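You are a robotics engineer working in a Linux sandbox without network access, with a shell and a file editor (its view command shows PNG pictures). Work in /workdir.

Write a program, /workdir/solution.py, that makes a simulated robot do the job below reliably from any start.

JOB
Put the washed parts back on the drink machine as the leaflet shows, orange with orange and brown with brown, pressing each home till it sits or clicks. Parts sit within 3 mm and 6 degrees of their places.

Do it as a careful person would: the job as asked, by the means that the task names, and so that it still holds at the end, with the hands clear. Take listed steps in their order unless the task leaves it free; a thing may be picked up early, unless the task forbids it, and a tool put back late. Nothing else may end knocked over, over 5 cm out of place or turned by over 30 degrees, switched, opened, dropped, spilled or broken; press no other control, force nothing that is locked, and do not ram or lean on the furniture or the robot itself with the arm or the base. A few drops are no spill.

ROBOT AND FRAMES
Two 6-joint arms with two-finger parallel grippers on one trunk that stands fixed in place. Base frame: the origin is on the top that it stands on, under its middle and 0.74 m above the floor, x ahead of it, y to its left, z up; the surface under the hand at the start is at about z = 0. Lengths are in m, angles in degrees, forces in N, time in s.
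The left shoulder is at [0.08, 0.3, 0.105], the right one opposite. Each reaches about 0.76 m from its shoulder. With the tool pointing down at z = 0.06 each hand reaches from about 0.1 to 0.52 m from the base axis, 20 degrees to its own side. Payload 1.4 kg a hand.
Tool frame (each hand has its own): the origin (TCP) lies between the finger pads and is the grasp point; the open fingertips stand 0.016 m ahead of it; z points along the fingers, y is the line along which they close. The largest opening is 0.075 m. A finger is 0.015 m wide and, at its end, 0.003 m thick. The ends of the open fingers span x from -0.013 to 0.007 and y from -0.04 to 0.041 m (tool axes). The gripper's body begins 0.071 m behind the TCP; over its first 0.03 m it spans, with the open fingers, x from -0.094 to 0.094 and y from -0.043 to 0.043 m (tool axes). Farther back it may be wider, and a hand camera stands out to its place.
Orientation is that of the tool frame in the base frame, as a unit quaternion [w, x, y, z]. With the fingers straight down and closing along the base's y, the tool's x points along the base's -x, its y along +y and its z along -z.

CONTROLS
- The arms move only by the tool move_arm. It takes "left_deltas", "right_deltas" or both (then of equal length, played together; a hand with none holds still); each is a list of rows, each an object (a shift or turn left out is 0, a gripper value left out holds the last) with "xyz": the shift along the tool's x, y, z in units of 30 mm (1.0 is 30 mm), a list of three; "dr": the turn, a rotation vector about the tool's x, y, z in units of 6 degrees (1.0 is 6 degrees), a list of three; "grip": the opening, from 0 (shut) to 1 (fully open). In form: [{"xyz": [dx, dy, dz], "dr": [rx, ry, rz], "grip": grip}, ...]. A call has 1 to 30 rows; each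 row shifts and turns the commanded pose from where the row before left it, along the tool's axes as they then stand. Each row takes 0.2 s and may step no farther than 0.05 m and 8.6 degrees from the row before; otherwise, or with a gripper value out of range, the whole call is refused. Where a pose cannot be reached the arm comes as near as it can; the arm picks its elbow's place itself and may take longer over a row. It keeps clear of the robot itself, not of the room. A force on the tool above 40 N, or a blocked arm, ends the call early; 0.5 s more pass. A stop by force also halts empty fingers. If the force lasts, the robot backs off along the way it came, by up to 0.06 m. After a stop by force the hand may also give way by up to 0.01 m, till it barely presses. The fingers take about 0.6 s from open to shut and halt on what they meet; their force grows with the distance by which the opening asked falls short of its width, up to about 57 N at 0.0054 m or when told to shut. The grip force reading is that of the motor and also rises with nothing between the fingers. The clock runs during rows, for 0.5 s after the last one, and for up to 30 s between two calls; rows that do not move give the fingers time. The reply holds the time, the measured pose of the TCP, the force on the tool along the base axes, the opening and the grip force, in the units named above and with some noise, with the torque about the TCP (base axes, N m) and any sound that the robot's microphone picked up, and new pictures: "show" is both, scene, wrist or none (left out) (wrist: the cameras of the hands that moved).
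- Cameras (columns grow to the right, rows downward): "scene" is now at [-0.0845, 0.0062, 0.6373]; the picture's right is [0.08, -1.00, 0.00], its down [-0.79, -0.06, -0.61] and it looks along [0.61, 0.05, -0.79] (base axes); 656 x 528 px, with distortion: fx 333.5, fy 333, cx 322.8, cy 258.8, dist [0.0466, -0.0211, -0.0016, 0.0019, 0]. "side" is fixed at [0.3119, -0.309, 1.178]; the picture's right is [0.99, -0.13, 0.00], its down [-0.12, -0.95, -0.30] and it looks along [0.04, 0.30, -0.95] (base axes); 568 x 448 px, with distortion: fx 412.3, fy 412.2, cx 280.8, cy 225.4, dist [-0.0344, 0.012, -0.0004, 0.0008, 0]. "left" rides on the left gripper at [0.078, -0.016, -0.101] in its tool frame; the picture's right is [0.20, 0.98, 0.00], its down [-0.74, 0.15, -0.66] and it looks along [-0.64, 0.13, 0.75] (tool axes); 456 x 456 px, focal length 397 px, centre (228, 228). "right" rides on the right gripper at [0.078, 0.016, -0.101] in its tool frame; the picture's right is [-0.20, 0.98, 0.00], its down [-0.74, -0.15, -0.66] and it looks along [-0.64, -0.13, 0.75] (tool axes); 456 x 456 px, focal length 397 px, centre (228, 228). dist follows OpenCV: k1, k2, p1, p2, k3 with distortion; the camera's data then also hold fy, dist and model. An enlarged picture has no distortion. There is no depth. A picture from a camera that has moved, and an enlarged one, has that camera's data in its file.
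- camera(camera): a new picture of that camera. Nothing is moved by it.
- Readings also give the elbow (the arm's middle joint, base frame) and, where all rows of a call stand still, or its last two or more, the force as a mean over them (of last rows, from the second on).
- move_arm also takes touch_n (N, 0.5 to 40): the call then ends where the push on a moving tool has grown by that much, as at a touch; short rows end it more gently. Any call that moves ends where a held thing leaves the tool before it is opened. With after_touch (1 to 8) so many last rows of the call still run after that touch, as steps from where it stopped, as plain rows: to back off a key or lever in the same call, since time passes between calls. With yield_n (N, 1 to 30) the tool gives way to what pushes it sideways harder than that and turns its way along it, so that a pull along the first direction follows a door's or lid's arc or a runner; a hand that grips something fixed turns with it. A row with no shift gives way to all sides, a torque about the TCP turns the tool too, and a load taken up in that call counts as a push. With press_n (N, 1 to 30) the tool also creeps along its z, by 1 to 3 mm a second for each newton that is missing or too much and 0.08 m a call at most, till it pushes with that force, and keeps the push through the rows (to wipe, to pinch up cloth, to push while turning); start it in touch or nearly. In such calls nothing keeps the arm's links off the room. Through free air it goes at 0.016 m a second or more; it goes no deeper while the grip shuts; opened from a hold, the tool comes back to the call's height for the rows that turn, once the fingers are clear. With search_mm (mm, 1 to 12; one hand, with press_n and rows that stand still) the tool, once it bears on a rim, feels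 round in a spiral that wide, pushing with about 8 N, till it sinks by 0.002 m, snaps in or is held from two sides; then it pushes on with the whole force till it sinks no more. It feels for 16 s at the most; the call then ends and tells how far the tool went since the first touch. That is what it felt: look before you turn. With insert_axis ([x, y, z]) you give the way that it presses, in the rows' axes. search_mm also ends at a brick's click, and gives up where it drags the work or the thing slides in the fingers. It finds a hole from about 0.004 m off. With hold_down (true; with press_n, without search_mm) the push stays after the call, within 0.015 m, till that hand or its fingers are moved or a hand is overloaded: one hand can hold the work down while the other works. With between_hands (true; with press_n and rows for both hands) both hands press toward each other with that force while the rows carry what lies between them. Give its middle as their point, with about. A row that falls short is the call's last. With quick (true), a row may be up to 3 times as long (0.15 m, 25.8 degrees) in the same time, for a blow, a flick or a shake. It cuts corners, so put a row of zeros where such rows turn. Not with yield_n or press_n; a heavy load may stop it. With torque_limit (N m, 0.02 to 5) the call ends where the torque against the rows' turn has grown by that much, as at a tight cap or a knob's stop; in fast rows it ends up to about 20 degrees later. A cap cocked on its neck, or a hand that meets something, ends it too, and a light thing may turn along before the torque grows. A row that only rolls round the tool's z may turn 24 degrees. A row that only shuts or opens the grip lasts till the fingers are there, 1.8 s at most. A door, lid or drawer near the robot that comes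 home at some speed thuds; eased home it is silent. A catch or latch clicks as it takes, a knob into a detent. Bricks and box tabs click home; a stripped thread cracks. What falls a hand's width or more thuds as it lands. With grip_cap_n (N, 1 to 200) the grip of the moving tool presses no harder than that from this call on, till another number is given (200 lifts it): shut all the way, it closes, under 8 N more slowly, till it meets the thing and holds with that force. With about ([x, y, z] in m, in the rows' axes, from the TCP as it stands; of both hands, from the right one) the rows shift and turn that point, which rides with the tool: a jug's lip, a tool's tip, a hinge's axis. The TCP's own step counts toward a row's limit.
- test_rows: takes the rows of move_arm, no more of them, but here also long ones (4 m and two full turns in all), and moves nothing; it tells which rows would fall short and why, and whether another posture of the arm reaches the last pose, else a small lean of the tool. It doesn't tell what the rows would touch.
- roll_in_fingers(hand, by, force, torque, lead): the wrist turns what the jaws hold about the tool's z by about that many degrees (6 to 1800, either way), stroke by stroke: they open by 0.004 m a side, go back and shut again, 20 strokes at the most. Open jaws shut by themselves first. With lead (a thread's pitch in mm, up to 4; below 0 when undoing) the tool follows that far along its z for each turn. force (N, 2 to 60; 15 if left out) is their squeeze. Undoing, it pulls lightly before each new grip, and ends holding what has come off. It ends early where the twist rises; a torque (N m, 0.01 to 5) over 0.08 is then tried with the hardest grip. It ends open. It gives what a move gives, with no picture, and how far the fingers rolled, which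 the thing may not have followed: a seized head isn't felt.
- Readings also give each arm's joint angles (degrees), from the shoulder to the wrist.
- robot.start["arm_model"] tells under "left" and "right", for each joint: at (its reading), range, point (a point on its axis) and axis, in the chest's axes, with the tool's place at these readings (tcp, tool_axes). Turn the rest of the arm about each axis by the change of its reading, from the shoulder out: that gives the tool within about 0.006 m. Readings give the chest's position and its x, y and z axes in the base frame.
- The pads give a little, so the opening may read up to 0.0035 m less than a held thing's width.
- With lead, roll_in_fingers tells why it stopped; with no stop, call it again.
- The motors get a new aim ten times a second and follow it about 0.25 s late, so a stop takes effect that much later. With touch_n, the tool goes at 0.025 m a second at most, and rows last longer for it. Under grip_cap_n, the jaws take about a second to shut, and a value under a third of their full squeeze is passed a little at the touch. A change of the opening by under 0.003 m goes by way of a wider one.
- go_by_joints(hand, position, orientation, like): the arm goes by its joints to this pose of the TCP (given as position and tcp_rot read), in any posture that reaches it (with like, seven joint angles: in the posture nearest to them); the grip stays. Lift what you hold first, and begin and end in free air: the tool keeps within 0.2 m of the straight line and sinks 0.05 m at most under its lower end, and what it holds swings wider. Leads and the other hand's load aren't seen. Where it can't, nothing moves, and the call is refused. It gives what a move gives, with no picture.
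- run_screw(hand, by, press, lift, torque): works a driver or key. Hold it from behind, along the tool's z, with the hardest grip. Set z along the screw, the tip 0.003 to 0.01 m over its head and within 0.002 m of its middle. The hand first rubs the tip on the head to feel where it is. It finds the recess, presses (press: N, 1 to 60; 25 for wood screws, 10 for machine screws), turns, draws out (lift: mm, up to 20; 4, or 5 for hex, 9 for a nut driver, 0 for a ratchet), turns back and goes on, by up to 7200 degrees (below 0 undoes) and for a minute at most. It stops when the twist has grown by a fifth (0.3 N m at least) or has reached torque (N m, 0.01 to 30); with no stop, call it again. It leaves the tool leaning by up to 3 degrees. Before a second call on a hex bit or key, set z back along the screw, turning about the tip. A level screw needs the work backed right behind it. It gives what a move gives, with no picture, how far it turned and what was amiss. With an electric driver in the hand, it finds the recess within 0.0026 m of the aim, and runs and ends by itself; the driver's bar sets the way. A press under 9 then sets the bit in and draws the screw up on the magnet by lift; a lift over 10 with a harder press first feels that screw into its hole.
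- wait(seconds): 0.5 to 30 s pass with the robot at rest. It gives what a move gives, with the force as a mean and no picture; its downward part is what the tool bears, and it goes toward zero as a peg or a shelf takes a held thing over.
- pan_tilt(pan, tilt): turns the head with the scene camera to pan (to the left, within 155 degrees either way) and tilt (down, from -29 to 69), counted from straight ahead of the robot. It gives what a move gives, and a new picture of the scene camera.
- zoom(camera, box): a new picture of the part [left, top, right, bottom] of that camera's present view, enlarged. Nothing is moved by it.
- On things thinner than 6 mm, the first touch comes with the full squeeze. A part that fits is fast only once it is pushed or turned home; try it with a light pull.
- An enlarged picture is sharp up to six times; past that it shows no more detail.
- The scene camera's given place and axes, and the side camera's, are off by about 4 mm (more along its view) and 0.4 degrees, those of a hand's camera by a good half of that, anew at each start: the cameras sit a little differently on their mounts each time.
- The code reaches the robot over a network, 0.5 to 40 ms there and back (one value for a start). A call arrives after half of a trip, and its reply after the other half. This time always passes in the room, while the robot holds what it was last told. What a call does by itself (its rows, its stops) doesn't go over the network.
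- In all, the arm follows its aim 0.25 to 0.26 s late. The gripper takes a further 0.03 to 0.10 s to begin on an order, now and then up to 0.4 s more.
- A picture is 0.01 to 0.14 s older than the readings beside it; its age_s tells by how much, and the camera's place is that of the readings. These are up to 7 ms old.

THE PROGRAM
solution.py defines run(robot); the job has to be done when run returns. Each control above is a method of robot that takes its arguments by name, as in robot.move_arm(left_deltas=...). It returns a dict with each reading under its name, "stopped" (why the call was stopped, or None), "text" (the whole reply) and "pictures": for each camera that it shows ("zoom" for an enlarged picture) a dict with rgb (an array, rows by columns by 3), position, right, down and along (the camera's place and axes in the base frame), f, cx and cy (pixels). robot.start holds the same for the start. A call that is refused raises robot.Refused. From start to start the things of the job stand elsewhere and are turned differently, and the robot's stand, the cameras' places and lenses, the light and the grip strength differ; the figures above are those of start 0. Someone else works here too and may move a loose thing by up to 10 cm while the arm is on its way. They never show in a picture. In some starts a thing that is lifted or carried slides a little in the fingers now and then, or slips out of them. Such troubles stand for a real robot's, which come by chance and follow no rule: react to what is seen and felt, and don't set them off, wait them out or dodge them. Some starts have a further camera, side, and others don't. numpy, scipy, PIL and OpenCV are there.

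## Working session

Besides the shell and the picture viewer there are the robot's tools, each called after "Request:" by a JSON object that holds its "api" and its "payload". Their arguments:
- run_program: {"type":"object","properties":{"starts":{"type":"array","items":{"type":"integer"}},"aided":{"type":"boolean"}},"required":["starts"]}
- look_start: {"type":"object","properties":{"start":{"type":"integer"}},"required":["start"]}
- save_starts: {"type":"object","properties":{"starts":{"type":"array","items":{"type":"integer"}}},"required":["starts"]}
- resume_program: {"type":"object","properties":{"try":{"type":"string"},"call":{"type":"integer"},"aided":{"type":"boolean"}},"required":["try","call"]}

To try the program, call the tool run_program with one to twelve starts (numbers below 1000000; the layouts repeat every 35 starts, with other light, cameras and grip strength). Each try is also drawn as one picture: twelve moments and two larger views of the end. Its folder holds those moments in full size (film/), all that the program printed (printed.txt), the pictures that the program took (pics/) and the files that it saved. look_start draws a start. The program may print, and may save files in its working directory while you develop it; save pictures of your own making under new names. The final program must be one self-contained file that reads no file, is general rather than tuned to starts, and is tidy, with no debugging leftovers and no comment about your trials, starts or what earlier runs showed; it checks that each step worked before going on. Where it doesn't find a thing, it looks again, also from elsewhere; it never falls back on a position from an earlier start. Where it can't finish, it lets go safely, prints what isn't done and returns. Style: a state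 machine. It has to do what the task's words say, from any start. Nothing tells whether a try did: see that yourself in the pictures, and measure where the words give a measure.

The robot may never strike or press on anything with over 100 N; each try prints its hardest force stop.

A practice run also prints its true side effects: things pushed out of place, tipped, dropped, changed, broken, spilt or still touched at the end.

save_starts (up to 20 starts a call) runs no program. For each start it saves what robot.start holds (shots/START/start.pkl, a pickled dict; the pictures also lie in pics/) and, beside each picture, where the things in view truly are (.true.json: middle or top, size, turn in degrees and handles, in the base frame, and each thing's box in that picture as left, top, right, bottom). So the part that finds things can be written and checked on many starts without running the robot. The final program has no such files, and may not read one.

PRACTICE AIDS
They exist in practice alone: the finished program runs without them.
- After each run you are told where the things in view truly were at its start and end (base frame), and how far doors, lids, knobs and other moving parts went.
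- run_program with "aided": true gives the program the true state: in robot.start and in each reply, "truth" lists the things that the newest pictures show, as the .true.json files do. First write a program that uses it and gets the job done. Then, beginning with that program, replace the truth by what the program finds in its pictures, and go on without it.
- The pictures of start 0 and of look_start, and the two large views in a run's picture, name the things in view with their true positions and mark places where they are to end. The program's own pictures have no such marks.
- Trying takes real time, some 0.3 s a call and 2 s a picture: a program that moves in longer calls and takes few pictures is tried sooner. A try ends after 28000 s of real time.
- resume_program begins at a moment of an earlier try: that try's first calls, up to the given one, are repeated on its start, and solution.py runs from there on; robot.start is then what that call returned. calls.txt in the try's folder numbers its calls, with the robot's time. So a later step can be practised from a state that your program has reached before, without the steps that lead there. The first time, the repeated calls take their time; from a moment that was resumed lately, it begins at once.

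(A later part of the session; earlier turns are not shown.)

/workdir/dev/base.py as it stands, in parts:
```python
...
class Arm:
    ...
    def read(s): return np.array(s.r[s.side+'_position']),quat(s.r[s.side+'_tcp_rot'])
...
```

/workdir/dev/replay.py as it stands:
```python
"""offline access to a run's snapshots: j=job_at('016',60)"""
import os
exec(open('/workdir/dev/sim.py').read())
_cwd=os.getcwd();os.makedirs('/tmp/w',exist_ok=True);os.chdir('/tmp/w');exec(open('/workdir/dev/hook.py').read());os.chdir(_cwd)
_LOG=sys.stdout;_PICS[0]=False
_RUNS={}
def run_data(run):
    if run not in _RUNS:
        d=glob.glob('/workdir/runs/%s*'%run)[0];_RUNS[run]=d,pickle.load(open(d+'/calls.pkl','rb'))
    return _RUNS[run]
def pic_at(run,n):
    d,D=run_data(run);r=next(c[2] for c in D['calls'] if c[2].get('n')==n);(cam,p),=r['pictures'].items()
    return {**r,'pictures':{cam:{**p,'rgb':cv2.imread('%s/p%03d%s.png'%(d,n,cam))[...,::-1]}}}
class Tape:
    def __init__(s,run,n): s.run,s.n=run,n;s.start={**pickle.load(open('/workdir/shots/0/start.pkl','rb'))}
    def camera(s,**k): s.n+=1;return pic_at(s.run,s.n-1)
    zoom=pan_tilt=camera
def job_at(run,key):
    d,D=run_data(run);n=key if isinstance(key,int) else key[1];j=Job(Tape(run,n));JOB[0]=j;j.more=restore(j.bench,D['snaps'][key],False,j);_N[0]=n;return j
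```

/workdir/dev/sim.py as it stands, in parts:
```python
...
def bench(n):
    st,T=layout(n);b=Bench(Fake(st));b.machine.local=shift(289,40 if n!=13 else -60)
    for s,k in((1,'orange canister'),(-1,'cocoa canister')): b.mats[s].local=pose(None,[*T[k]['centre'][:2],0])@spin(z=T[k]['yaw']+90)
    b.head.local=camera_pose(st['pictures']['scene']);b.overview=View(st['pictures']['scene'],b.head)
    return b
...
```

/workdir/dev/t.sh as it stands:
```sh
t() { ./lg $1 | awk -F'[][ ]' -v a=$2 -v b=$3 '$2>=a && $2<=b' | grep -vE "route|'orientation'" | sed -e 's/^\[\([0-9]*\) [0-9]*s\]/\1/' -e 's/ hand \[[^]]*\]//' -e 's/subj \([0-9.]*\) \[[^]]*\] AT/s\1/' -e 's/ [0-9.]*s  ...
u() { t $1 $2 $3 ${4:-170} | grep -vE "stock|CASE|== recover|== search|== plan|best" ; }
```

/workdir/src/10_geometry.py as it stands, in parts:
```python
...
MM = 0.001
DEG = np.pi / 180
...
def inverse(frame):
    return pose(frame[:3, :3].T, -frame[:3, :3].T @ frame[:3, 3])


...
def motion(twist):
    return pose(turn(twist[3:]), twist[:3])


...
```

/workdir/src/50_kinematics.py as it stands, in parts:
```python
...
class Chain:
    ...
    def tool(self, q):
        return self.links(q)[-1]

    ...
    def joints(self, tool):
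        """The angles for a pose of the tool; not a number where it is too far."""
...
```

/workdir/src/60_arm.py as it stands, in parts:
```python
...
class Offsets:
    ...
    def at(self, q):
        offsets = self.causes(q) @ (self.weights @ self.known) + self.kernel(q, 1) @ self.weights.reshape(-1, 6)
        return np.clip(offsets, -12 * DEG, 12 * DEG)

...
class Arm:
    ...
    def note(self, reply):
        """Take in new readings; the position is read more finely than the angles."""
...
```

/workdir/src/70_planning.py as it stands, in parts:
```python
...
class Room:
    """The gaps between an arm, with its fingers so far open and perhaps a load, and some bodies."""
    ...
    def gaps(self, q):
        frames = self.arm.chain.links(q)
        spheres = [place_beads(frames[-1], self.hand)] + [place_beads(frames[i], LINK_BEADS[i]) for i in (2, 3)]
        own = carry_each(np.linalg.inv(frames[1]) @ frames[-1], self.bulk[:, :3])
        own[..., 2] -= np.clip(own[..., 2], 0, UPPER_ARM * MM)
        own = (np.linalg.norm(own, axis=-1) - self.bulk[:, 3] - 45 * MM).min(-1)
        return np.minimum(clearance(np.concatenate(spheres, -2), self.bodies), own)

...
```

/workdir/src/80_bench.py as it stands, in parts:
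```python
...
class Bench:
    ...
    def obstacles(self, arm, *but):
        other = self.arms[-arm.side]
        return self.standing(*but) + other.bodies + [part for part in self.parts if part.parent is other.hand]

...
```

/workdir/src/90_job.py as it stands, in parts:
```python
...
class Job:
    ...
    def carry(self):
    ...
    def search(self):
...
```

```bash
cd /workdir && cat > dev/paths.py <<'E'
"""planned clearance along a call's commanded rows"""
exec(open('/workdir/dev/replay.py').read())
def path_of(run,key,n):
    d,D=run_data(run);calls={c[2].get('n'):c for c in D['calls']}
    j=job_at(run,key);kw=calls[n][1];name=next(k for k in kw if 'deltas' in k);arm=next(a for a in j.bench.arms.values() if a.name in name)
    cmd=arm.command;qs=[]
    for r in kw[name]:
        cmd=cmd@motion(np.r_[np.array(r.get('xyz',[0,0,0]))*.03,np.array(r.get('dr',[0,0,0]))*6*DEG]);q=arm.chain.joints(cmd);qs.append(q+arm.offsets.at(q))
    return j,arm,np.array(qs),calls[n][2]
E
cat > /tmp/a.py <<'E'
exec(open('/workdir/dev/paths.py').read())
j,arm,qs,r=path_of('027_start43',('look',449),450)
b=j.bench;p=j.part
for q in qs:
    T=arm.chain.tool(q);tip=carry(inverse(b.machine.world)@T@p.local,np.array([75,0,0])*MM)/MM
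    g={o.name+str(getattr(o,'side','')):round(float(Room(arm,[o],arm.width,p).gaps(q[None])[0]/MM)) for o in b.obstacles(arm)}
    print(tip.round(),(q/DEG).round(),{k:v for k,v in g.items() if v<25})
arm.note(r);print(carry(inverse(b.machine.world)@p.world,np.array([75,0,0])*MM)/MM,(arm.q/DEG).round(1),arm.trim/DEG)
E
python3 /tmp/a.py
```

```text
[ 115. -227.   87.] [ 19. -19. 127.  53.  82.  23.] {}
[ 100. -224.  107.] [ 23. -23. 125.  57.  83.  29.] {}
[  86. -217.  119.] [ 28. -26. 125.  58.  85.  40.] {}
[  70. -211.  129.] [ 34. -29. 125.  59.  86.  51.] {}
[  53. -208.  136.] [ 39. -31. 125.  60.  88.  61.] {}
[  35. -205.  143.] [ 44. -34. 124.  61.  90.  71.] {}
[  18. -202.  151.] [ 49. -37. 124.  61.  91.  81.] {}
[  23. -181.  171.] [ 50. -38. 124.  59.  91.  77.] {}
[  17. -158.  186.] [ 52. -40. 123.  57.  88.  72.] {}
[  13. -143.  203.] [ 54. -41. 123.  56.  88.  68.] {}
[   7. -129.  221.] [ 55. -43. 123.  55.  87.  64.] {}
[   0. -116.  239.] [ 57. -44. 122.  54.  87.  60.] {}
[-12. -98. 233.] [ 59. -44. 124.  51.  85.  60.] {}
[-28. -70. 216.] [ 63. -41. 126.  47.  83.  66.] {}
[-50. -44. 207.] [ 67. -40. 127.  43.  80.  71.] {}
[-33. -40. 199.] [ 66. -36. 127.  41.  82.  72.] {'trap-1': 17}
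[  2. -47. 197.] [ 63. -32. 125.  39.  86.  72.] {'trunk': 20, 'funnel-1': 24, 'trap-1': 15, 'canister-1': 14}
[  2. -47. 197.] [ 63. -32. 125.  39.  86.  72.] {'trunk': 20, 'funnel-1': 24, 'trap-1': 15, 'canister-1': 14}
[  2. -47. 197.] [ 63. -32. 125.  39.  86.  72.] {'trunk': 20, 'funnel-1': 24, 'trap-1': 15, 'canister-1': 14}
[  0. -49. 198.] [ 63. -32. 125.  40.  85.  71.] {'trunk': 23, 'trap-1': 16, 'canister-1': 15}
[ -7.32 -45.2  190.29] [ 63.1 -32.8 126.4  39.6  83.7  70.5] [ 0. -0. -0.  0. -0.  0.]
```

```bash
cd /workdir && . dev/t.sh; echo 43 chute; u 027_start43 553 641 | sed -e 's/GONE.*//' | cut -c1-125; echo 49 trap; u 027_start49 312 351 | cut -c1-125
```

```text
43 chute
553 r+ 0.72 s0.78 [0.1 0.1 -0.5 0 0.4 0.1] T [0 0 0] -90,0 ERR [0.5 0.1 -0.3] 
553 == pick left chute grasp left 2.9 [-14 0 30 0 140 0] 40.8 False False
556 l 0.72 subj 0.77 [-0.1 0.3 0 0 0 -0.2] T [-17 340 -170] -90,0 ERR [0.5 1.7 -0.6] 
559 l 0.7 subj 0.72 [0.6 1.1 0.1 -0.1 0 0.1] T [-16 342 -170] -91,0 ERR [0 0.7 -0.5] 
559 == lift left chute
561 l 0.66 subj 0.77 [-0.1 -0.3 0.1 0.4 0.5 -0.4] T [-17 341 -139] -91,0 ERR [0.5 0.6 0.6] 
561 == carry left chute
563 r 0.71
567 l+ 0.71 s0.78 [-0.6 -3.3 57.8 -1.2 -0.3 0.3] T [0 -4 58] -90,1 ERR [-0.3 0.9 0.1] 
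567 == align left chute
572 l+ 0.72 s0.74 [-1.2 0.6 40.6 0.2 0.1 -0.1] T [-1 0 41] -90,0 ERR [0.3 0.3 -0.1] 
572 == enter left chute
576 l+ 0.72 s0.77 [-0.7 0.5 39 -0.8 -0.7 -0.1] T [-1 0 39] -90,1 ERR [0.4 0.6 0.4] 
576 == align left chute
581 l+ 0.71 s0.75 [-1.9 -0.8 40.8 -0.1 -0.4 0 ] T [-2 -2 41] -90,1 ERR [0.4 0.9 0.1] 
581 == enter left chute
585 l+ 0.71 s0.75 [0.1 -0.9 39.7 -1.3 -1.1 0.2] T [0 -1 40] -90,2 ERR [0.1 0.4 0 ] 
585 == align left chute
590 l+ 0.72 s0.72 [-1.4 1.3 41.8 0.5 0.2 0.3] T [-1 0 42] -90,0 ERR [0.1 0.8 0.2] 
590 == enter left chute
594 l+ 0.72 s0.76 [-1.1 1.3 39 -0.8 -0.9 0.2] T [-1 1 39] -90,1 ERR [0 0.3 0.3] 
594 == align left chute
598 l+ 0.72 s0.75 [-1.2 -1.2 41.1 0.1 -0.1 0.1] T [-1 -2 41] -90,0 ERR [0.2 0.5 0.5] 
598 == enter left chute
602 l+ 0.71 s0.76 [-0.8 -1.1 39.6 -1.1 -1 -0.1] T [-1 -1 40] -90,2 ERR [0.3 0 -0.1] 
602 TROUBLE (it does not go in) [enter]
606 l+ 0.71 s0.77 [0.3 -1.8 39.8 -1.3 -1.1 0 ] T [0 -2 40] -90,2 ERR [0.3 0.4 0.1] 
606 == align left chute
611 l+ 0.72 s0.72 [0.8 2 40.6 -0.2 0.2 0.1] T [1 1 41] -90,0 ERR [0.3 0.8 0 ] 
611 == enter left chute
615 l+ 0.71 s0.75 [0.7 2 39.1 -0.7 -1 0.1] T [1 1 39] -90,2 ERR [-0.3 1 0.4] 
615 == align left chute
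620 l+ 0.71 s0.76 [-3.8 -1 41.3 -0.1 0 -0.3] T [-4 -2 42] -90,0 ERR [0.6 0.9 -0.3] 
620 == enter left chute
624 l+ 0.71 s0.74 [-4 -0.5 31.6 0.1 -0.2 -0.2] T [-4 -1 32] -90,0 ERR [0.3 0.2 -0.1] 
625 == align left chute
630 l+ 0.68 s0.78 [-0.5 -0.8 12.6 -0.1 0 -0.1] T [0 -1 13] -90,0 ERR [0 0 0] 
630 == enter left chute
634 l+ 0.68 s0.75 [0.3 -0.9 4 -0.2 -0.2 0 ] T [0 -1 4] -90,0 ERR [0.7 0 0.3] 
634 == press left chute
635  l 11 t 1025.3 F [0.3, -4.0, 3.4] w 40.1/52 heard: snap
636 == release left chute
638 == check left chute
641 l+ 0.69 s0.74 [-0.2 -0.4 1.7 0.2 -0.1 -0.1] T [0 -1 2] -90,0 ERR [0.2 0.3 0.1] 
641 == pick right chute grasp right 7.9 [-8 0 44 0 -165 0] 40.8 [144 -58 0 0 0 124] False
49 trap
315 l+ 0.7 s0.55 [-1.7 0.4 7.6 0.2 0.4 0.1] T [-2 0 7] -30,1 ERR [0.1 0.1 0.4] 
322 l+ 0.7 s0.56 [0 -0.4 7.9 -0.2 0.2 0 ] T [0 -1 7] -30,1 ERR [-0.2 0.4 0.7] 
322 == enter left trap
326 l+ 0.68 s0.71 [1.4 -0.4 1.2 -0.5 -1.2 0.2] T [1 -1 1] -30,2 ERR [0 0.5 0 ] 
326 == press left trap
331 l+ 0.68 s0.71 [0.9 -0.6 1.2 -0.6 -0.9 0 ] T [0 -1 1] -30,1 ERR [0.6 0.2 0 ] 
336 l+ 0.68 s0.71 [0.8 -0.7 1.2 -0.6 -0.9 -0.1] T [0 -1 1] -30,1 ERR [0.5 0.1 0 ] 
336 TROUBLE (it does not go all the way in) [press]
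340 l+ 0.68 s0.72 [0.8 -0.6 1.2 -0.7 -0.9 0 ] T [0 -1 1] -30,1 ERR [0.5 0.2 0 ] 
340 == press left trap
346 l+ 0.67 s0.71 [1.1 -0.8 1.2 -0.4 -0.5 -0.1] T [1 -1 1] -30,1 ERR [-0.2 0 0 ] 
346 == release left trap
348 == check left trap
351 l+ 0.7 s0.69 [0.6 -0.3 -0.1 -0.7 0.4 0 ] T [1 -1 0] -30,0 ERR [-0.5 0.6 -0.3] 
351 == pick right trap grasp right 2.6 [-7 0 22 0 140 0] 53.8 False False
```

```bash
cd /workdir && . dev/t.sh; echo 35 auger; u 027_start35 495 553 | sed -e 's/GONE.*//' | cut -c1-125; echo 54 auger; u 027_start54 495 544 | cut -c1-125; echo 48 trap;  u 027_start48 720 790 | cut -c1-125
```

```text
35 auger
498 r+ 0.71 s0.61 [-21.6 1 0.4 0 0.5 1.3] T [-23 0 2] -90,29 ERR [1.5 0.8 -1.1] 
498 == release right auger
500 == shove right auger
504 r+ 0.68 s0.74 [-21.9 1.5 -1.2 0 0.9 1.3] T [-23 0 0] -90,26 ERR [1.1 1.3 -0.7] 
520 == check right auger
523 r+ 0.69 s0.57 [-3.2 0 -0.2 0 -0.1 0 ] T [-5 0 0] -91,27 ERR [1.9 -0.1 0.3] 
525 r 0.68
527 l 0.7
530 r+ 0.73 s0.58 [-3.8 0.4 -0.1 0 -0.1 -0.5] T [-5 0 0] -91,27 ERR [1.2 0.2 0.4] 
530 TROUBLE (it does not sit in its place) [check]
533 == shove right auger
537 r+ 0.72 s0.65 [-4 0.3 -0.1 0 -0.1 -0.4] T [-5 0 0] -91,27 ERR [1.1 0.1 0.4] 
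550 == check right auger
553 r+ 0.72 s0.57 [-0.3 0.1 -0.1 0 0 0 ] T [-1 0 0] -90,26 ERR [0.8 -0.1 0.4] 
553 == pick left chute grasp left 3.7 [-13 0 43 0 145 0] 40.8 False False
54 auger
495 r+ 0.66 s0.66 [-154.8 -1.3 -3.4 -0.6 0.2 0.7] T [-156 -1 -2] -89,28 ERR [1.1 -0.4 -1 ] 
495 == align right auger
501 r+ 0.66 s0.64 [-138.5 -0.6 -0.9 0 0 0 ] T [-140 0 0] -90,29 ERR [1.4 -0.7 -0.4] 
501 == enter right auger
505 r+ 0.67 s0.65 [-129.8 -1 -2.1 -0.2 0.5 -0.3] T [-131 0 -2] -90,29 ERR [1.2 -1.2 -0.6] 
505 == press right auger
506 TROUBLE (it has caught on something) [press, push]
510 shifted right auger 0.57 [5.4 -0.2 0 0 0.3 -0.1]
510 r+ 0.66 s0.64 [-119.8 0.1 -0.3 0.4 0.5 0.1] T [-122 0 0] -90,30 ERR [2.1 -0.1 -0.8] 
510 == press right auger
519 r+ 0.71 s0.67 [-27.4 0.7 -0.5 -0.3 0.5 0.7] T [-29 0 0] -90,29 ERR [1.6 0.5 -1 ] 
524 r+ 0.71 s0.57 [-19.3 1.6 1 0.1 -0.5 0.3] T [-20 0 2] -90,30 ERR [0.7 1.4 -0.5] 
524 == release right auger
526 == shove right auger
530 r+ 0.7 s0.75 [-19.2 1.7 0.6 0.1 -0.6 0.4] T [-20 0 0] -91,26 ERR [0.7 1.5 1.1] GONE [right nozzle] 
541 == check right auger
544 r+ 0.71 s0.61 [0.8 0.1 -0.1 0 0 0 ] T [-1 0 0] -90,26 ERR [1.7 -0.1 0.4] 
544 == pick left chute grasp left 2.4 [-14 0 42 0 135 0] 40.8 False False
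48 trap
721 r 0.61 subj 0.59 [0 -0.3 -0.1 -0.1 -0.3 0.5] T [-65 -207 -120] -78,0 ERR [-0.1 0 -0.1] 
721 == carry right trap
723 l 0.67
727 r+ 0.7 s0.51 [-2.6 -0.9 19.5 -0.4 0.5 0.5] T [-3 0 19] -137,1 ERR [0.2 -0.6 0.3] 
727 == align right trap
731 r+ 0.71 s0.52 [0 0.1 6.2 -0.2 -0.3 -0.1] T [-1 1 6] -138,0 ERR [0.6 -0.6 0 ] 
731 == enter right trap
735 r+ 0.71 s0.61 [-0.2 -0.1 0.1 0.4 0.2 0 ] T [-1 0 0] -138,0 ERR [0.5 0.1 -0.1] 
735 == press right trap
736  r 10 t 1024.0 F [-2.3, -2.9, -0.8] w 52.5/53 heard: pop
740 r+ 0.7 s0.59 [-0.3 -0.6 -0.3 -0.1 0.2 -0.1] T [-1 0 0] -138,0 ERR [0.4 -0.3 -0.5] 
740 == release right trap
742 == check right trap
745 r+ 0.7 s0.65 [-0.5 -0.5 0 0.7 0.5 -0.1] T [-1 0 0] -138,0 ERR [0.2 -0.3 -0.2] 
745 == check right trap
748 r+ 0.71 s0.65 [-0.5 -0.5 0 0.7 0.5 0 ] T [-1 0 0] -138,0 ERR [0.2 -0.3 -0.2] 
750 r 0.71
752 l 0.7
755 r+ 0.71 s0.72 [-0.6 -0.5 -0.1 0.6 0.5 0.1] T [-1 0 0] -138,0 ERR [0.2 -0.3 -0.3] 
755 TROUBLE (it does not sit in its place) [check]
758 == pick right trap grasp right 2.0 [-7 0 22 0 135 0] 53.8 False False
760 r 0.72 s0.64 [-0.6 -0.7 -0.1 0.6 0.5 0.1] T [-1 0 0] -138,0 ERR [0.1 -0.4 -0.3] 
763 r 0.7 s0.70 [-0.4 -1.2 0 0.3 0.4 15.4] T [-1 -1 0] -138,0 ERR [0.4 0.1 -0.2] 
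763 == lift right trap
765 r 0.71 s0.68 [0.1 -1 34.2 0.3 0.5 15.1] T [-1 -1 34] -138,0 ERR [0.9 0.2 0 ] 
765 == carry right trap
770 l 0.67
774 r+ 0.69 s0.63 [-0.3 0.1 20.3 -0.3 0.6 -0.3] T [-1 0 19] -124,0 ERR [0.5 0.4 1.1] 
774 == align right trap
779 r+ 0.7 s0.57 [-0.7 0.5 9.1 0.3 0.3 0.2] T [-1 1 8] -123,1 ERR [0.1 -0.3 0.9] 
779 == enter right trap
780  r 5 t 1089.3 F [4.2, 1.0, 5.6] w 52.5/53 heard: snap
783 r+ 0.71 s0.72 [1.1 0.7 0.8 0.4 -1.4 -0.1] T [1 1 0] -123,2 ERR [-0.4 0 0.6] 
783 == press right trap
785 == release right trap
787 == check right trap
790 r+ 0.72 s0.73 [1.3 -0.3 -0.1 0.1 0.2 0 ] T [1 0 0] -123,0 ERR [0 0 -0.3] 
790 == pick left canister grasp left 1.8 [3 0 60 0 130 0] 56 False False
```

```bash
cd /workdir && python3 dev/stat.py 021 022 023 024 025 026 027 | tr '|' '\n' | grep -E "chu@" | sed -e 's/.*\(.chu\)@[0-9]*/\1/' | tr '\n' ';' | cut -c1-3000; echo; ls old; grep -n "def enter" -A22 old/src_ctx8*/90_job.py old/src_ctx9*/90_job.py 2>/dev/null | cut -c1-200 | head -60
```

```text
Lchu aeaeaep*r ;Lchu Pca*ea<pop>e<pop>a*e<pop>a*e<pop>*a*e<pop>a*e~..a*e~[x]ae~[x]B ;Rchu PDPcaeaep*<pop>r ;Lchu P<thud>?P?P?P?P?[x]?[x]?[x]?[x]B ;Rchu PDP?Pcaeaep*r ;Lchu Pcae~aep*<pop>r ;Rchu Pcaeaep*r ;Lchu Pcaeaep*r ;Rchu PDPcaeaep*r ;Lchu Pcaeaep*r ;Rchu P[x]?P[x]?P[x]?P[x]?P[x]?P[x]B ;Lchu P^caeaep*r ;Rchu Pcaeae*pr ;Lchu Pcaeaep*<pop>r ;Rchu Pcaeaeaeaeaep*r ;Lchu Pcaeaep*r ;Rchu P[x][x][x][x][x][x][x]B ;Lchu P[x]?Pcaeaep*r ;Rchu Pcaeaep*r ;Lchu Pcaeaep*r ;Rchu PDPcaeaep*r ;Lchu Pcaeaeaep*r ;Rchu PDPcaeaep*r ;Lchu P![DROP]?Pcaeaep*r ;Lchu PDP[x]?P[x]?[x]?[x]?[x]?[x]?[x]?[x]B ;Rchu P![DROP]?Pcaeaep*r ;Lchu P[x]?P[x]?P[x]?P[x]?P[x]?Pcaeaeaep*r ;Rchu P![DROP]?PDPcaeaep*r ;Lchu Pcaeaeaeaep*r ;Rchu PDPcaeaep*r ;Lchu P![DROP]?Pcaeaeaep*r ;Rchu PDPc<thud>![DROP]?Pcaea^eaeae[x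]aeaeaeae[x]aea..aea^eaeae[x]B^ ;Lchu Pcaeaep*<pop>r ;Rchu P[x]?Pcaeaeaeaep*r ;Lchu Pcaeaeaeae[x]aeaeaeaeae[x]aeaeaeae*pr ;Rchu PDPcaeaeaep*r ;Lchu Pcaeaep*r ;Rchu PDPcaeaep*r ;Lchu Pcaeaep*r ;Rchu Pcaeaeaep*r ;Lchu Pcaeaep*r ;Rchu PDPcaeaeaep*r ;Lchu Pcaeaeaeae[x]aeaeaep*r ;Rchu PDPcaeaeaep*r ;Lchu Pcaeaeaeaep*r ;Rchu PDPcaeaep*r ;Lchu PDPcaeaeaeaep*r ;Rchu Pcaeaep*r ;Lchu Pcaeaeaep*r ;Rchu PDPcaeaeaep*r ;Lchu Pcaeaeaep*r ;Rchu PDPcaeaep*r ;Lchu Pcaeaep*r ;Rchu PD^Pcaeaep*r ;

src1
src_ctx10a
src_ctx11a
src_ctx11b
src_ctx3
src_ctx5
src_ctx5a
src_ctx6
src_ctx8
old/src_ctx8/90_job.py:256:    def enter(self):
old/src_ctx8/90_job.py-257-        self.arm.clicked = False
old/src_ctx8/90_job.py-258-        self.arm.feel([self.carrying(station) for station in self.stations[1:]])
old/src_ctx8/90_job.py-259-        self.look()
old/src_ctx8/90_job.py-260-        if self.past_gate():
old/src_ctx8/90_job.py-261-            return self.advance
old/src_ctx8/90_job.py-262-        self.misses += 1
old/src_ctx8/90_job.py-263-        if self.misses % 4 == 0:
old/src_ctx8/90_job.py-264-            raise Trouble("it does not go in")
old/src_ctx8/90_job.py-265-        return self.align
old/src_ctx8/90_job.py-266-
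old/src_ctx8/90_job.py-267-    def advance(self):
old/src_ctx8/90_job.py-268-        if self.gate + 1 == len(self.kind.gates):
old/src_ctx8/90_job.py-269-            return self.press
old/src_ctx8/90_job.py-270-        self.gate, self.misses = self.gate + 1, 0
old/src_ctx8/90_job.py-271-        if self.past_gate():
old/src_ctx8/90_job.py-272-            return self.advance
old/src_ctx8/90_job.py-273-        self.arm.glide(self.carrying(self.before(6)), 4)
old/src_ctx8/90_job.py-274-        return self.align
old/src_ctx8/90_job.py-275-
old/src_ctx8/90_job.py-276-    def press(self):
old/src_ctx8/90_job.py-277-        arm, kind, failed = self.arm, self.kind, self.failures["press"]
old/src_ctx8/90_job.py-278-        for force in kind.forces:
```

```bash
cd /workdir && cat > /tmp/a.py <<'E'
import re,glob,numpy as np
np.set_printoptions(precision=1,suppress=True,linewidth=200)
for side in ('left','right'):
  rows=[]
  for d in sorted(glob.glob('/workdir/runs/02[467]*/log.txt')):
    st=None;last=None
    for l in open(d):
        m=re.search(r'== (\w+) ((?:left |right )?\w*)',l)
        if m: st=(m[1],m[2])
        m=re.search(r'look (.)\+.* AT \[([^]]*)\].*ERR \[([^]]*)\]',l)
        if m and st and st[1]==side+' chute':
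            v=np.array(m[2].split(),float);e=np.array(m[3].split(),float)
            if st[0]=='enter' and last is not None and last[2]>35: rows.append((last[1],v[1],last[0],last[3],last[5],e[1],v[2],d.split('/')[-2][-2:],m[1]))
            last=v
  print(side)
  for r in sorted(rows): print('%s y0 %.1f y1 %.1f x %.1f roll %.1f yaw %.1f err %.1f z %.0f %s %s'%('OK ' if r[6]<36.5 else '   ',*r))
E
python3 /tmp/a.py | awk '{printf "%s | ", $0; if (NR%2==0) print ""}' | sed -e 's/y0 //g; s/y1 //g; s/roll/r/g; s/yaw/w/g; s/err/e/g'
```

```text
left |     -1.2 -1.1 x -1.2 r 0.1 w 0.1 e 0.0 z 40 43 l | 
OK  -1.2 0.2 x 0.5 r 0.3 w -0.1 e -0.1 z 32 19 l |     -1.0 -0.9 x 0.3 r 0.0 w 0.2 e 0.1 z 41 18 l | 
OK  -1.0 -0.5 x -3.8 r -0.1 w -0.3 e 0.2 z 32 43 l |     -0.8 -0.9 x -1.9 r -0.1 w -0.0 e 0.4 z 40 43 l | 
OK  -0.7 -0.8 x 0.0 r 0.2 w -0.1 e 0.7 z 33 11 l | OK  -0.6 -0.6 x -0.3 r -0.2 w 0.1 e 1.0 z 33 t8 l | 
    -0.6 -0.5 x -0.8 r 0.1 w -0.2 e 0.5 z 41 18 l | OK  -0.5 -0.7 x -0.2 r 0.2 w -0.1 e -0.1 z 33 t9 l | 
    -0.4 -0.4 x 0.3 r -0.3 w 0.1 e 0.4 z 40 18 l |     -0.4 -0.2 x -0.5 r -0.3 w 0.4 e 0.6 z 41 18 l | 
OK  -0.4 0.2 x -1.4 r 0.4 w -0.0 e -0.2 z 34 48 l | OK  -0.2 -0.6 x 0.3 r -0.1 w 0.1 e 0.1 z 32 16 l | 
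    -0.2 0.1 x -0.4 r -0.3 w -0.1 e 0.6 z 36 17 l | OK  -0.2 0.1 x 0.6 r 0.3 w -0.1 e -0.2 z 32 t6 l | 
OK  -0.2 0.2 x -0.8 r -0.2 w 0.0 e -0.2 z 33 15 l | OK  -0.2 0.2 x 0.3 r 0.0 w 0.2 e -0.2 z 32 12 l | 
OK  -0.2 0.3 x -0.9 r 0.1 w -0.1 e 0.3 z 32 49 l | OK  -0.1 -0.5 x -1.2 r 0.0 w -0.3 e 0.0 z 34 45 l | 
OK  -0.1 0.4 x -0.0 r -0.0 w 0.3 e -0.1 z 32 14 l | OK  0.1 0.1 x -0.1 r -0.1 w 0.1 e 0.8 z 32 51 l | 
    0.1 0.2 x 0.1 r -0.2 w -0.1 e 0.2 z 38 15 l | OK  0.2 -0.6 x 0.4 r -0.1 w 0.3 e -0.1 z 33 t0 l | 
OK  0.2 -0.2 x 0.3 r 0.2 w -0.0 e 0.2 z 32 10 l | OK  0.2 0.1 x -1.1 r 0.2 w -0.1 e 0.6 z 32 t5 l | 
    0.2 0.4 x 0.5 r -0.2 w 0.3 e 0.4 z 37 15 l |     0.2 1.0 x -1.8 r -0.2 w -0.2 e -0.0 z 39 51 l | 
OK  0.4 -0.7 x -0.3 r 0.5 w -0.1 e -0.1 z 32 41 l | OK  0.4 0.3 x -0.7 r -0.0 w -0.0 e 0.6 z 36 35 l | 
    0.5 0.2 x 0.6 r 0.0 w -0.0 e 0.2 z 38 16 l | OK  0.5 0.9 x 1.1 r -0.1 w 0.0 e -0.5 z 33 t7 l | 
    0.6 0.5 x -1.2 r 0.2 w -0.1 e 0.6 z 39 43 l |     0.7 0.7 x -1.5 r 0.2 w -0.0 e 0.1 z 39 49 l | 
OK  0.8 0.3 x -1.5 r 0.4 w -0.2 e -0.1 z 36 54 l |     1.3 1.3 x -1.4 r 0.5 w 0.3 e 0.3 z 39 43 l | 
OK  1.6 1.3 x 1.2 r -0.5 w 0.0 e -0.2 z 34 18 l |     2.0 2.0 x 0.8 r -0.2 w 0.1 e 1.0 z 39 43 l | 
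right |     -3.0 -3.1 x -0.2 r 0.1 w -0.0 e 0.8 z 40 16 r | 
    -2.2 -1.2 x -2.4 r -0.1 w 0.0 e -0.2 z 40 16 r |     -2.0 -2.2 x -2.0 r -0.0 w 0.3 e 0.7 z 40 16 r | 
    -1.9 -1.9 x 1.6 r -0.0 w 0.1 e 0.6 z 40 16 r |     -1.7 -1.1 x 2.5 r -0.4 w 0.1 e 0.6 z 41 16 r | 
    -1.5 -2.1 x 1.5 r 0.2 w 0.0 e 0.7 z 41 16 r |     -1.5 -1.4 x 1.0 r -0.1 w -0.3 e -0.7 z 39 17 r | 
    -1.4 -3.3 x -1.1 r -0.3 w -0.1 e 0.5 z 40 16 r |     -1.3 -0.1 x 1.8 r -0.3 w 0.4 e 0.5 z 40 16 r | 
    -1.0 -0.8 x -1.0 r 0.1 w 0.1 e 1.0 z 40 16 r |     -1.0 -0.6 x -0.5 r -0.3 w -0.4 e -0.2 z 39 41 r | 
    -0.8 -0.7 x -0.0 r -0.4 w -0.0 e 0.2 z 40 16 r | OK  -0.7 0.3 x 0.5 r -0.1 w -0.3 e -0.3 z 30 14 r | 
    -0.6 -0.2 x -2.6 r 0.0 w 0.0 e 0.8 z 40 16 r |     -0.5 -0.4 x 0.7 r -0.2 w 0.2 e 0.4 z 39 t5 r | 
    -0.2 -0.2 x -1.6 r 0.3 w 0.8 e -0.3 z 39 t5 r | OK  -0.2 0.3 x -1.7 r 0.1 w -0.3 e -0.0 z 32 51 r | 
OK  -0.1 -0.5 x -2.3 r -0.3 w 0.6 e -0.4 z 32 45 r | OK  -0.1 -0.5 x -1.7 r 0.2 w 0.1 e -0.5 z 32 54 r | 
OK  -0.1 -0.2 x -0.1 r -0.1 w 0.1 e 0.1 z 32 13 r | OK  -0.1 0.4 x -0.7 r 0.2 w -0.1 e -0.7 z 31 19 r | 
OK  0.0 -0.1 x -0.6 r 0.0 w -0.0 e -0.3 z 32 43 r | OK  -0.0 -0.1 x -0.2 r -0.1 w 0.1 e -0.1 z 32 12 r | 
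    -0.0 -0.0 x 3.0 r 0.2 w -0.2 e -1.3 z 40 16 r | OK  -0.0 0.3 x 0.8 r -0.4 w 0.4 e 0.0 z 32 t7 r | 
    -0.0 0.5 x -0.1 r -0.4 w 0.1 e 0.1 z 40 18 r |     0.1 0.1 x 2.8 r -0.0 w -0.2 e 0.6 z 41 16 r | 
OK  0.2 -0.1 x -1.0 r -0.2 w -0.1 e 0.2 z 32 48 r | OK  0.2 -0.1 x -0.4 r -0.0 w -0.0 e -0.6 z 33 t9 r | 
OK  0.2 0.5 x -0.4 r 0.1 w 0.0 e -0.4 z 32 49 r | OK  0.3 0.2 x 0.4 r 0.0 w 0.2 e 0.1 z 32 18 r | 
OK  0.4 0.4 x -0.4 r 0.3 w 0.3 e -0.5 z 30 10 r | OK  0.4 0.5 x -0.2 r 0.1 w -0.1 e -0.6 z 32 17 r | 
OK  0.4 0.8 x -1.3 r -0.2 w -0.1 e -0.1 z 29 35 r |     0.5 -0.2 x 0.1 r -0.1 w -0.1 e 0.8 z 40 16 r | 
    0.5 0.8 x -1.9 r -0.1 w 0.2 e 0.3 z 40 49 r |     0.5 1.7 x -0.4 r 0.3 w 0.1 e 0.4 z 40 16 r | 
OK  0.6 -0.4 x -1.3 r -0.0 w 0.1 e -0.5 z 31 41 r | OK  0.7 0.1 x -0.9 r 0.2 w 0.2 e 0.3 z 32 15 r | 
    0.8 1.1 x -0.9 r -0.4 w 0.4 e 0.6 z 40 43 r |     1.0 -0.9 x -3.1 r 0.1 w -0.2 e -1.1 z 41 16 r | 
OK  1.0 -0.1 x -0.5 r -0.1 w 1.0 e -0.4 z 30 t8 r |     1.0 1.3 x -1.1 r 0.1 w -0.2 e 0.2 z 40 16 r | 
    1.2 1.4 x 1.9 r 0.0 w -0.0 e 0.1 z 41 16 r | OK  1.3 -0.0 x -0.6 r 0.4 w 0.3 e 0.2 z 33 t5 r | 
    1.4 1.6 x -1.7 r 0.0 w -0.1 e 0.4 z 41 16 r |     1.5 3.2 x -2.6 r -0.0 w 0.4 e 0.1 z 41 16 r | 
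    1.7 1.5 x -0.5 r 0.2 w -0.1 e 0.3 z 40 16 r |     1.7 1.6 x 1.1 r -0.1 w -0.0 e 0.2 z 41 16 r | 
    1.8 3.5 x -4.3 r -0.4 w -1.6 e 0.3 z 39 16 r |     2.2 2.3 x 0.2 r -0.1 w 0.1 e -0.9 z 40 16 r | 
    2.3 1.7 x -0.4 r -0.0 w 1.7 e 0.1 z 40 17 r | 
```

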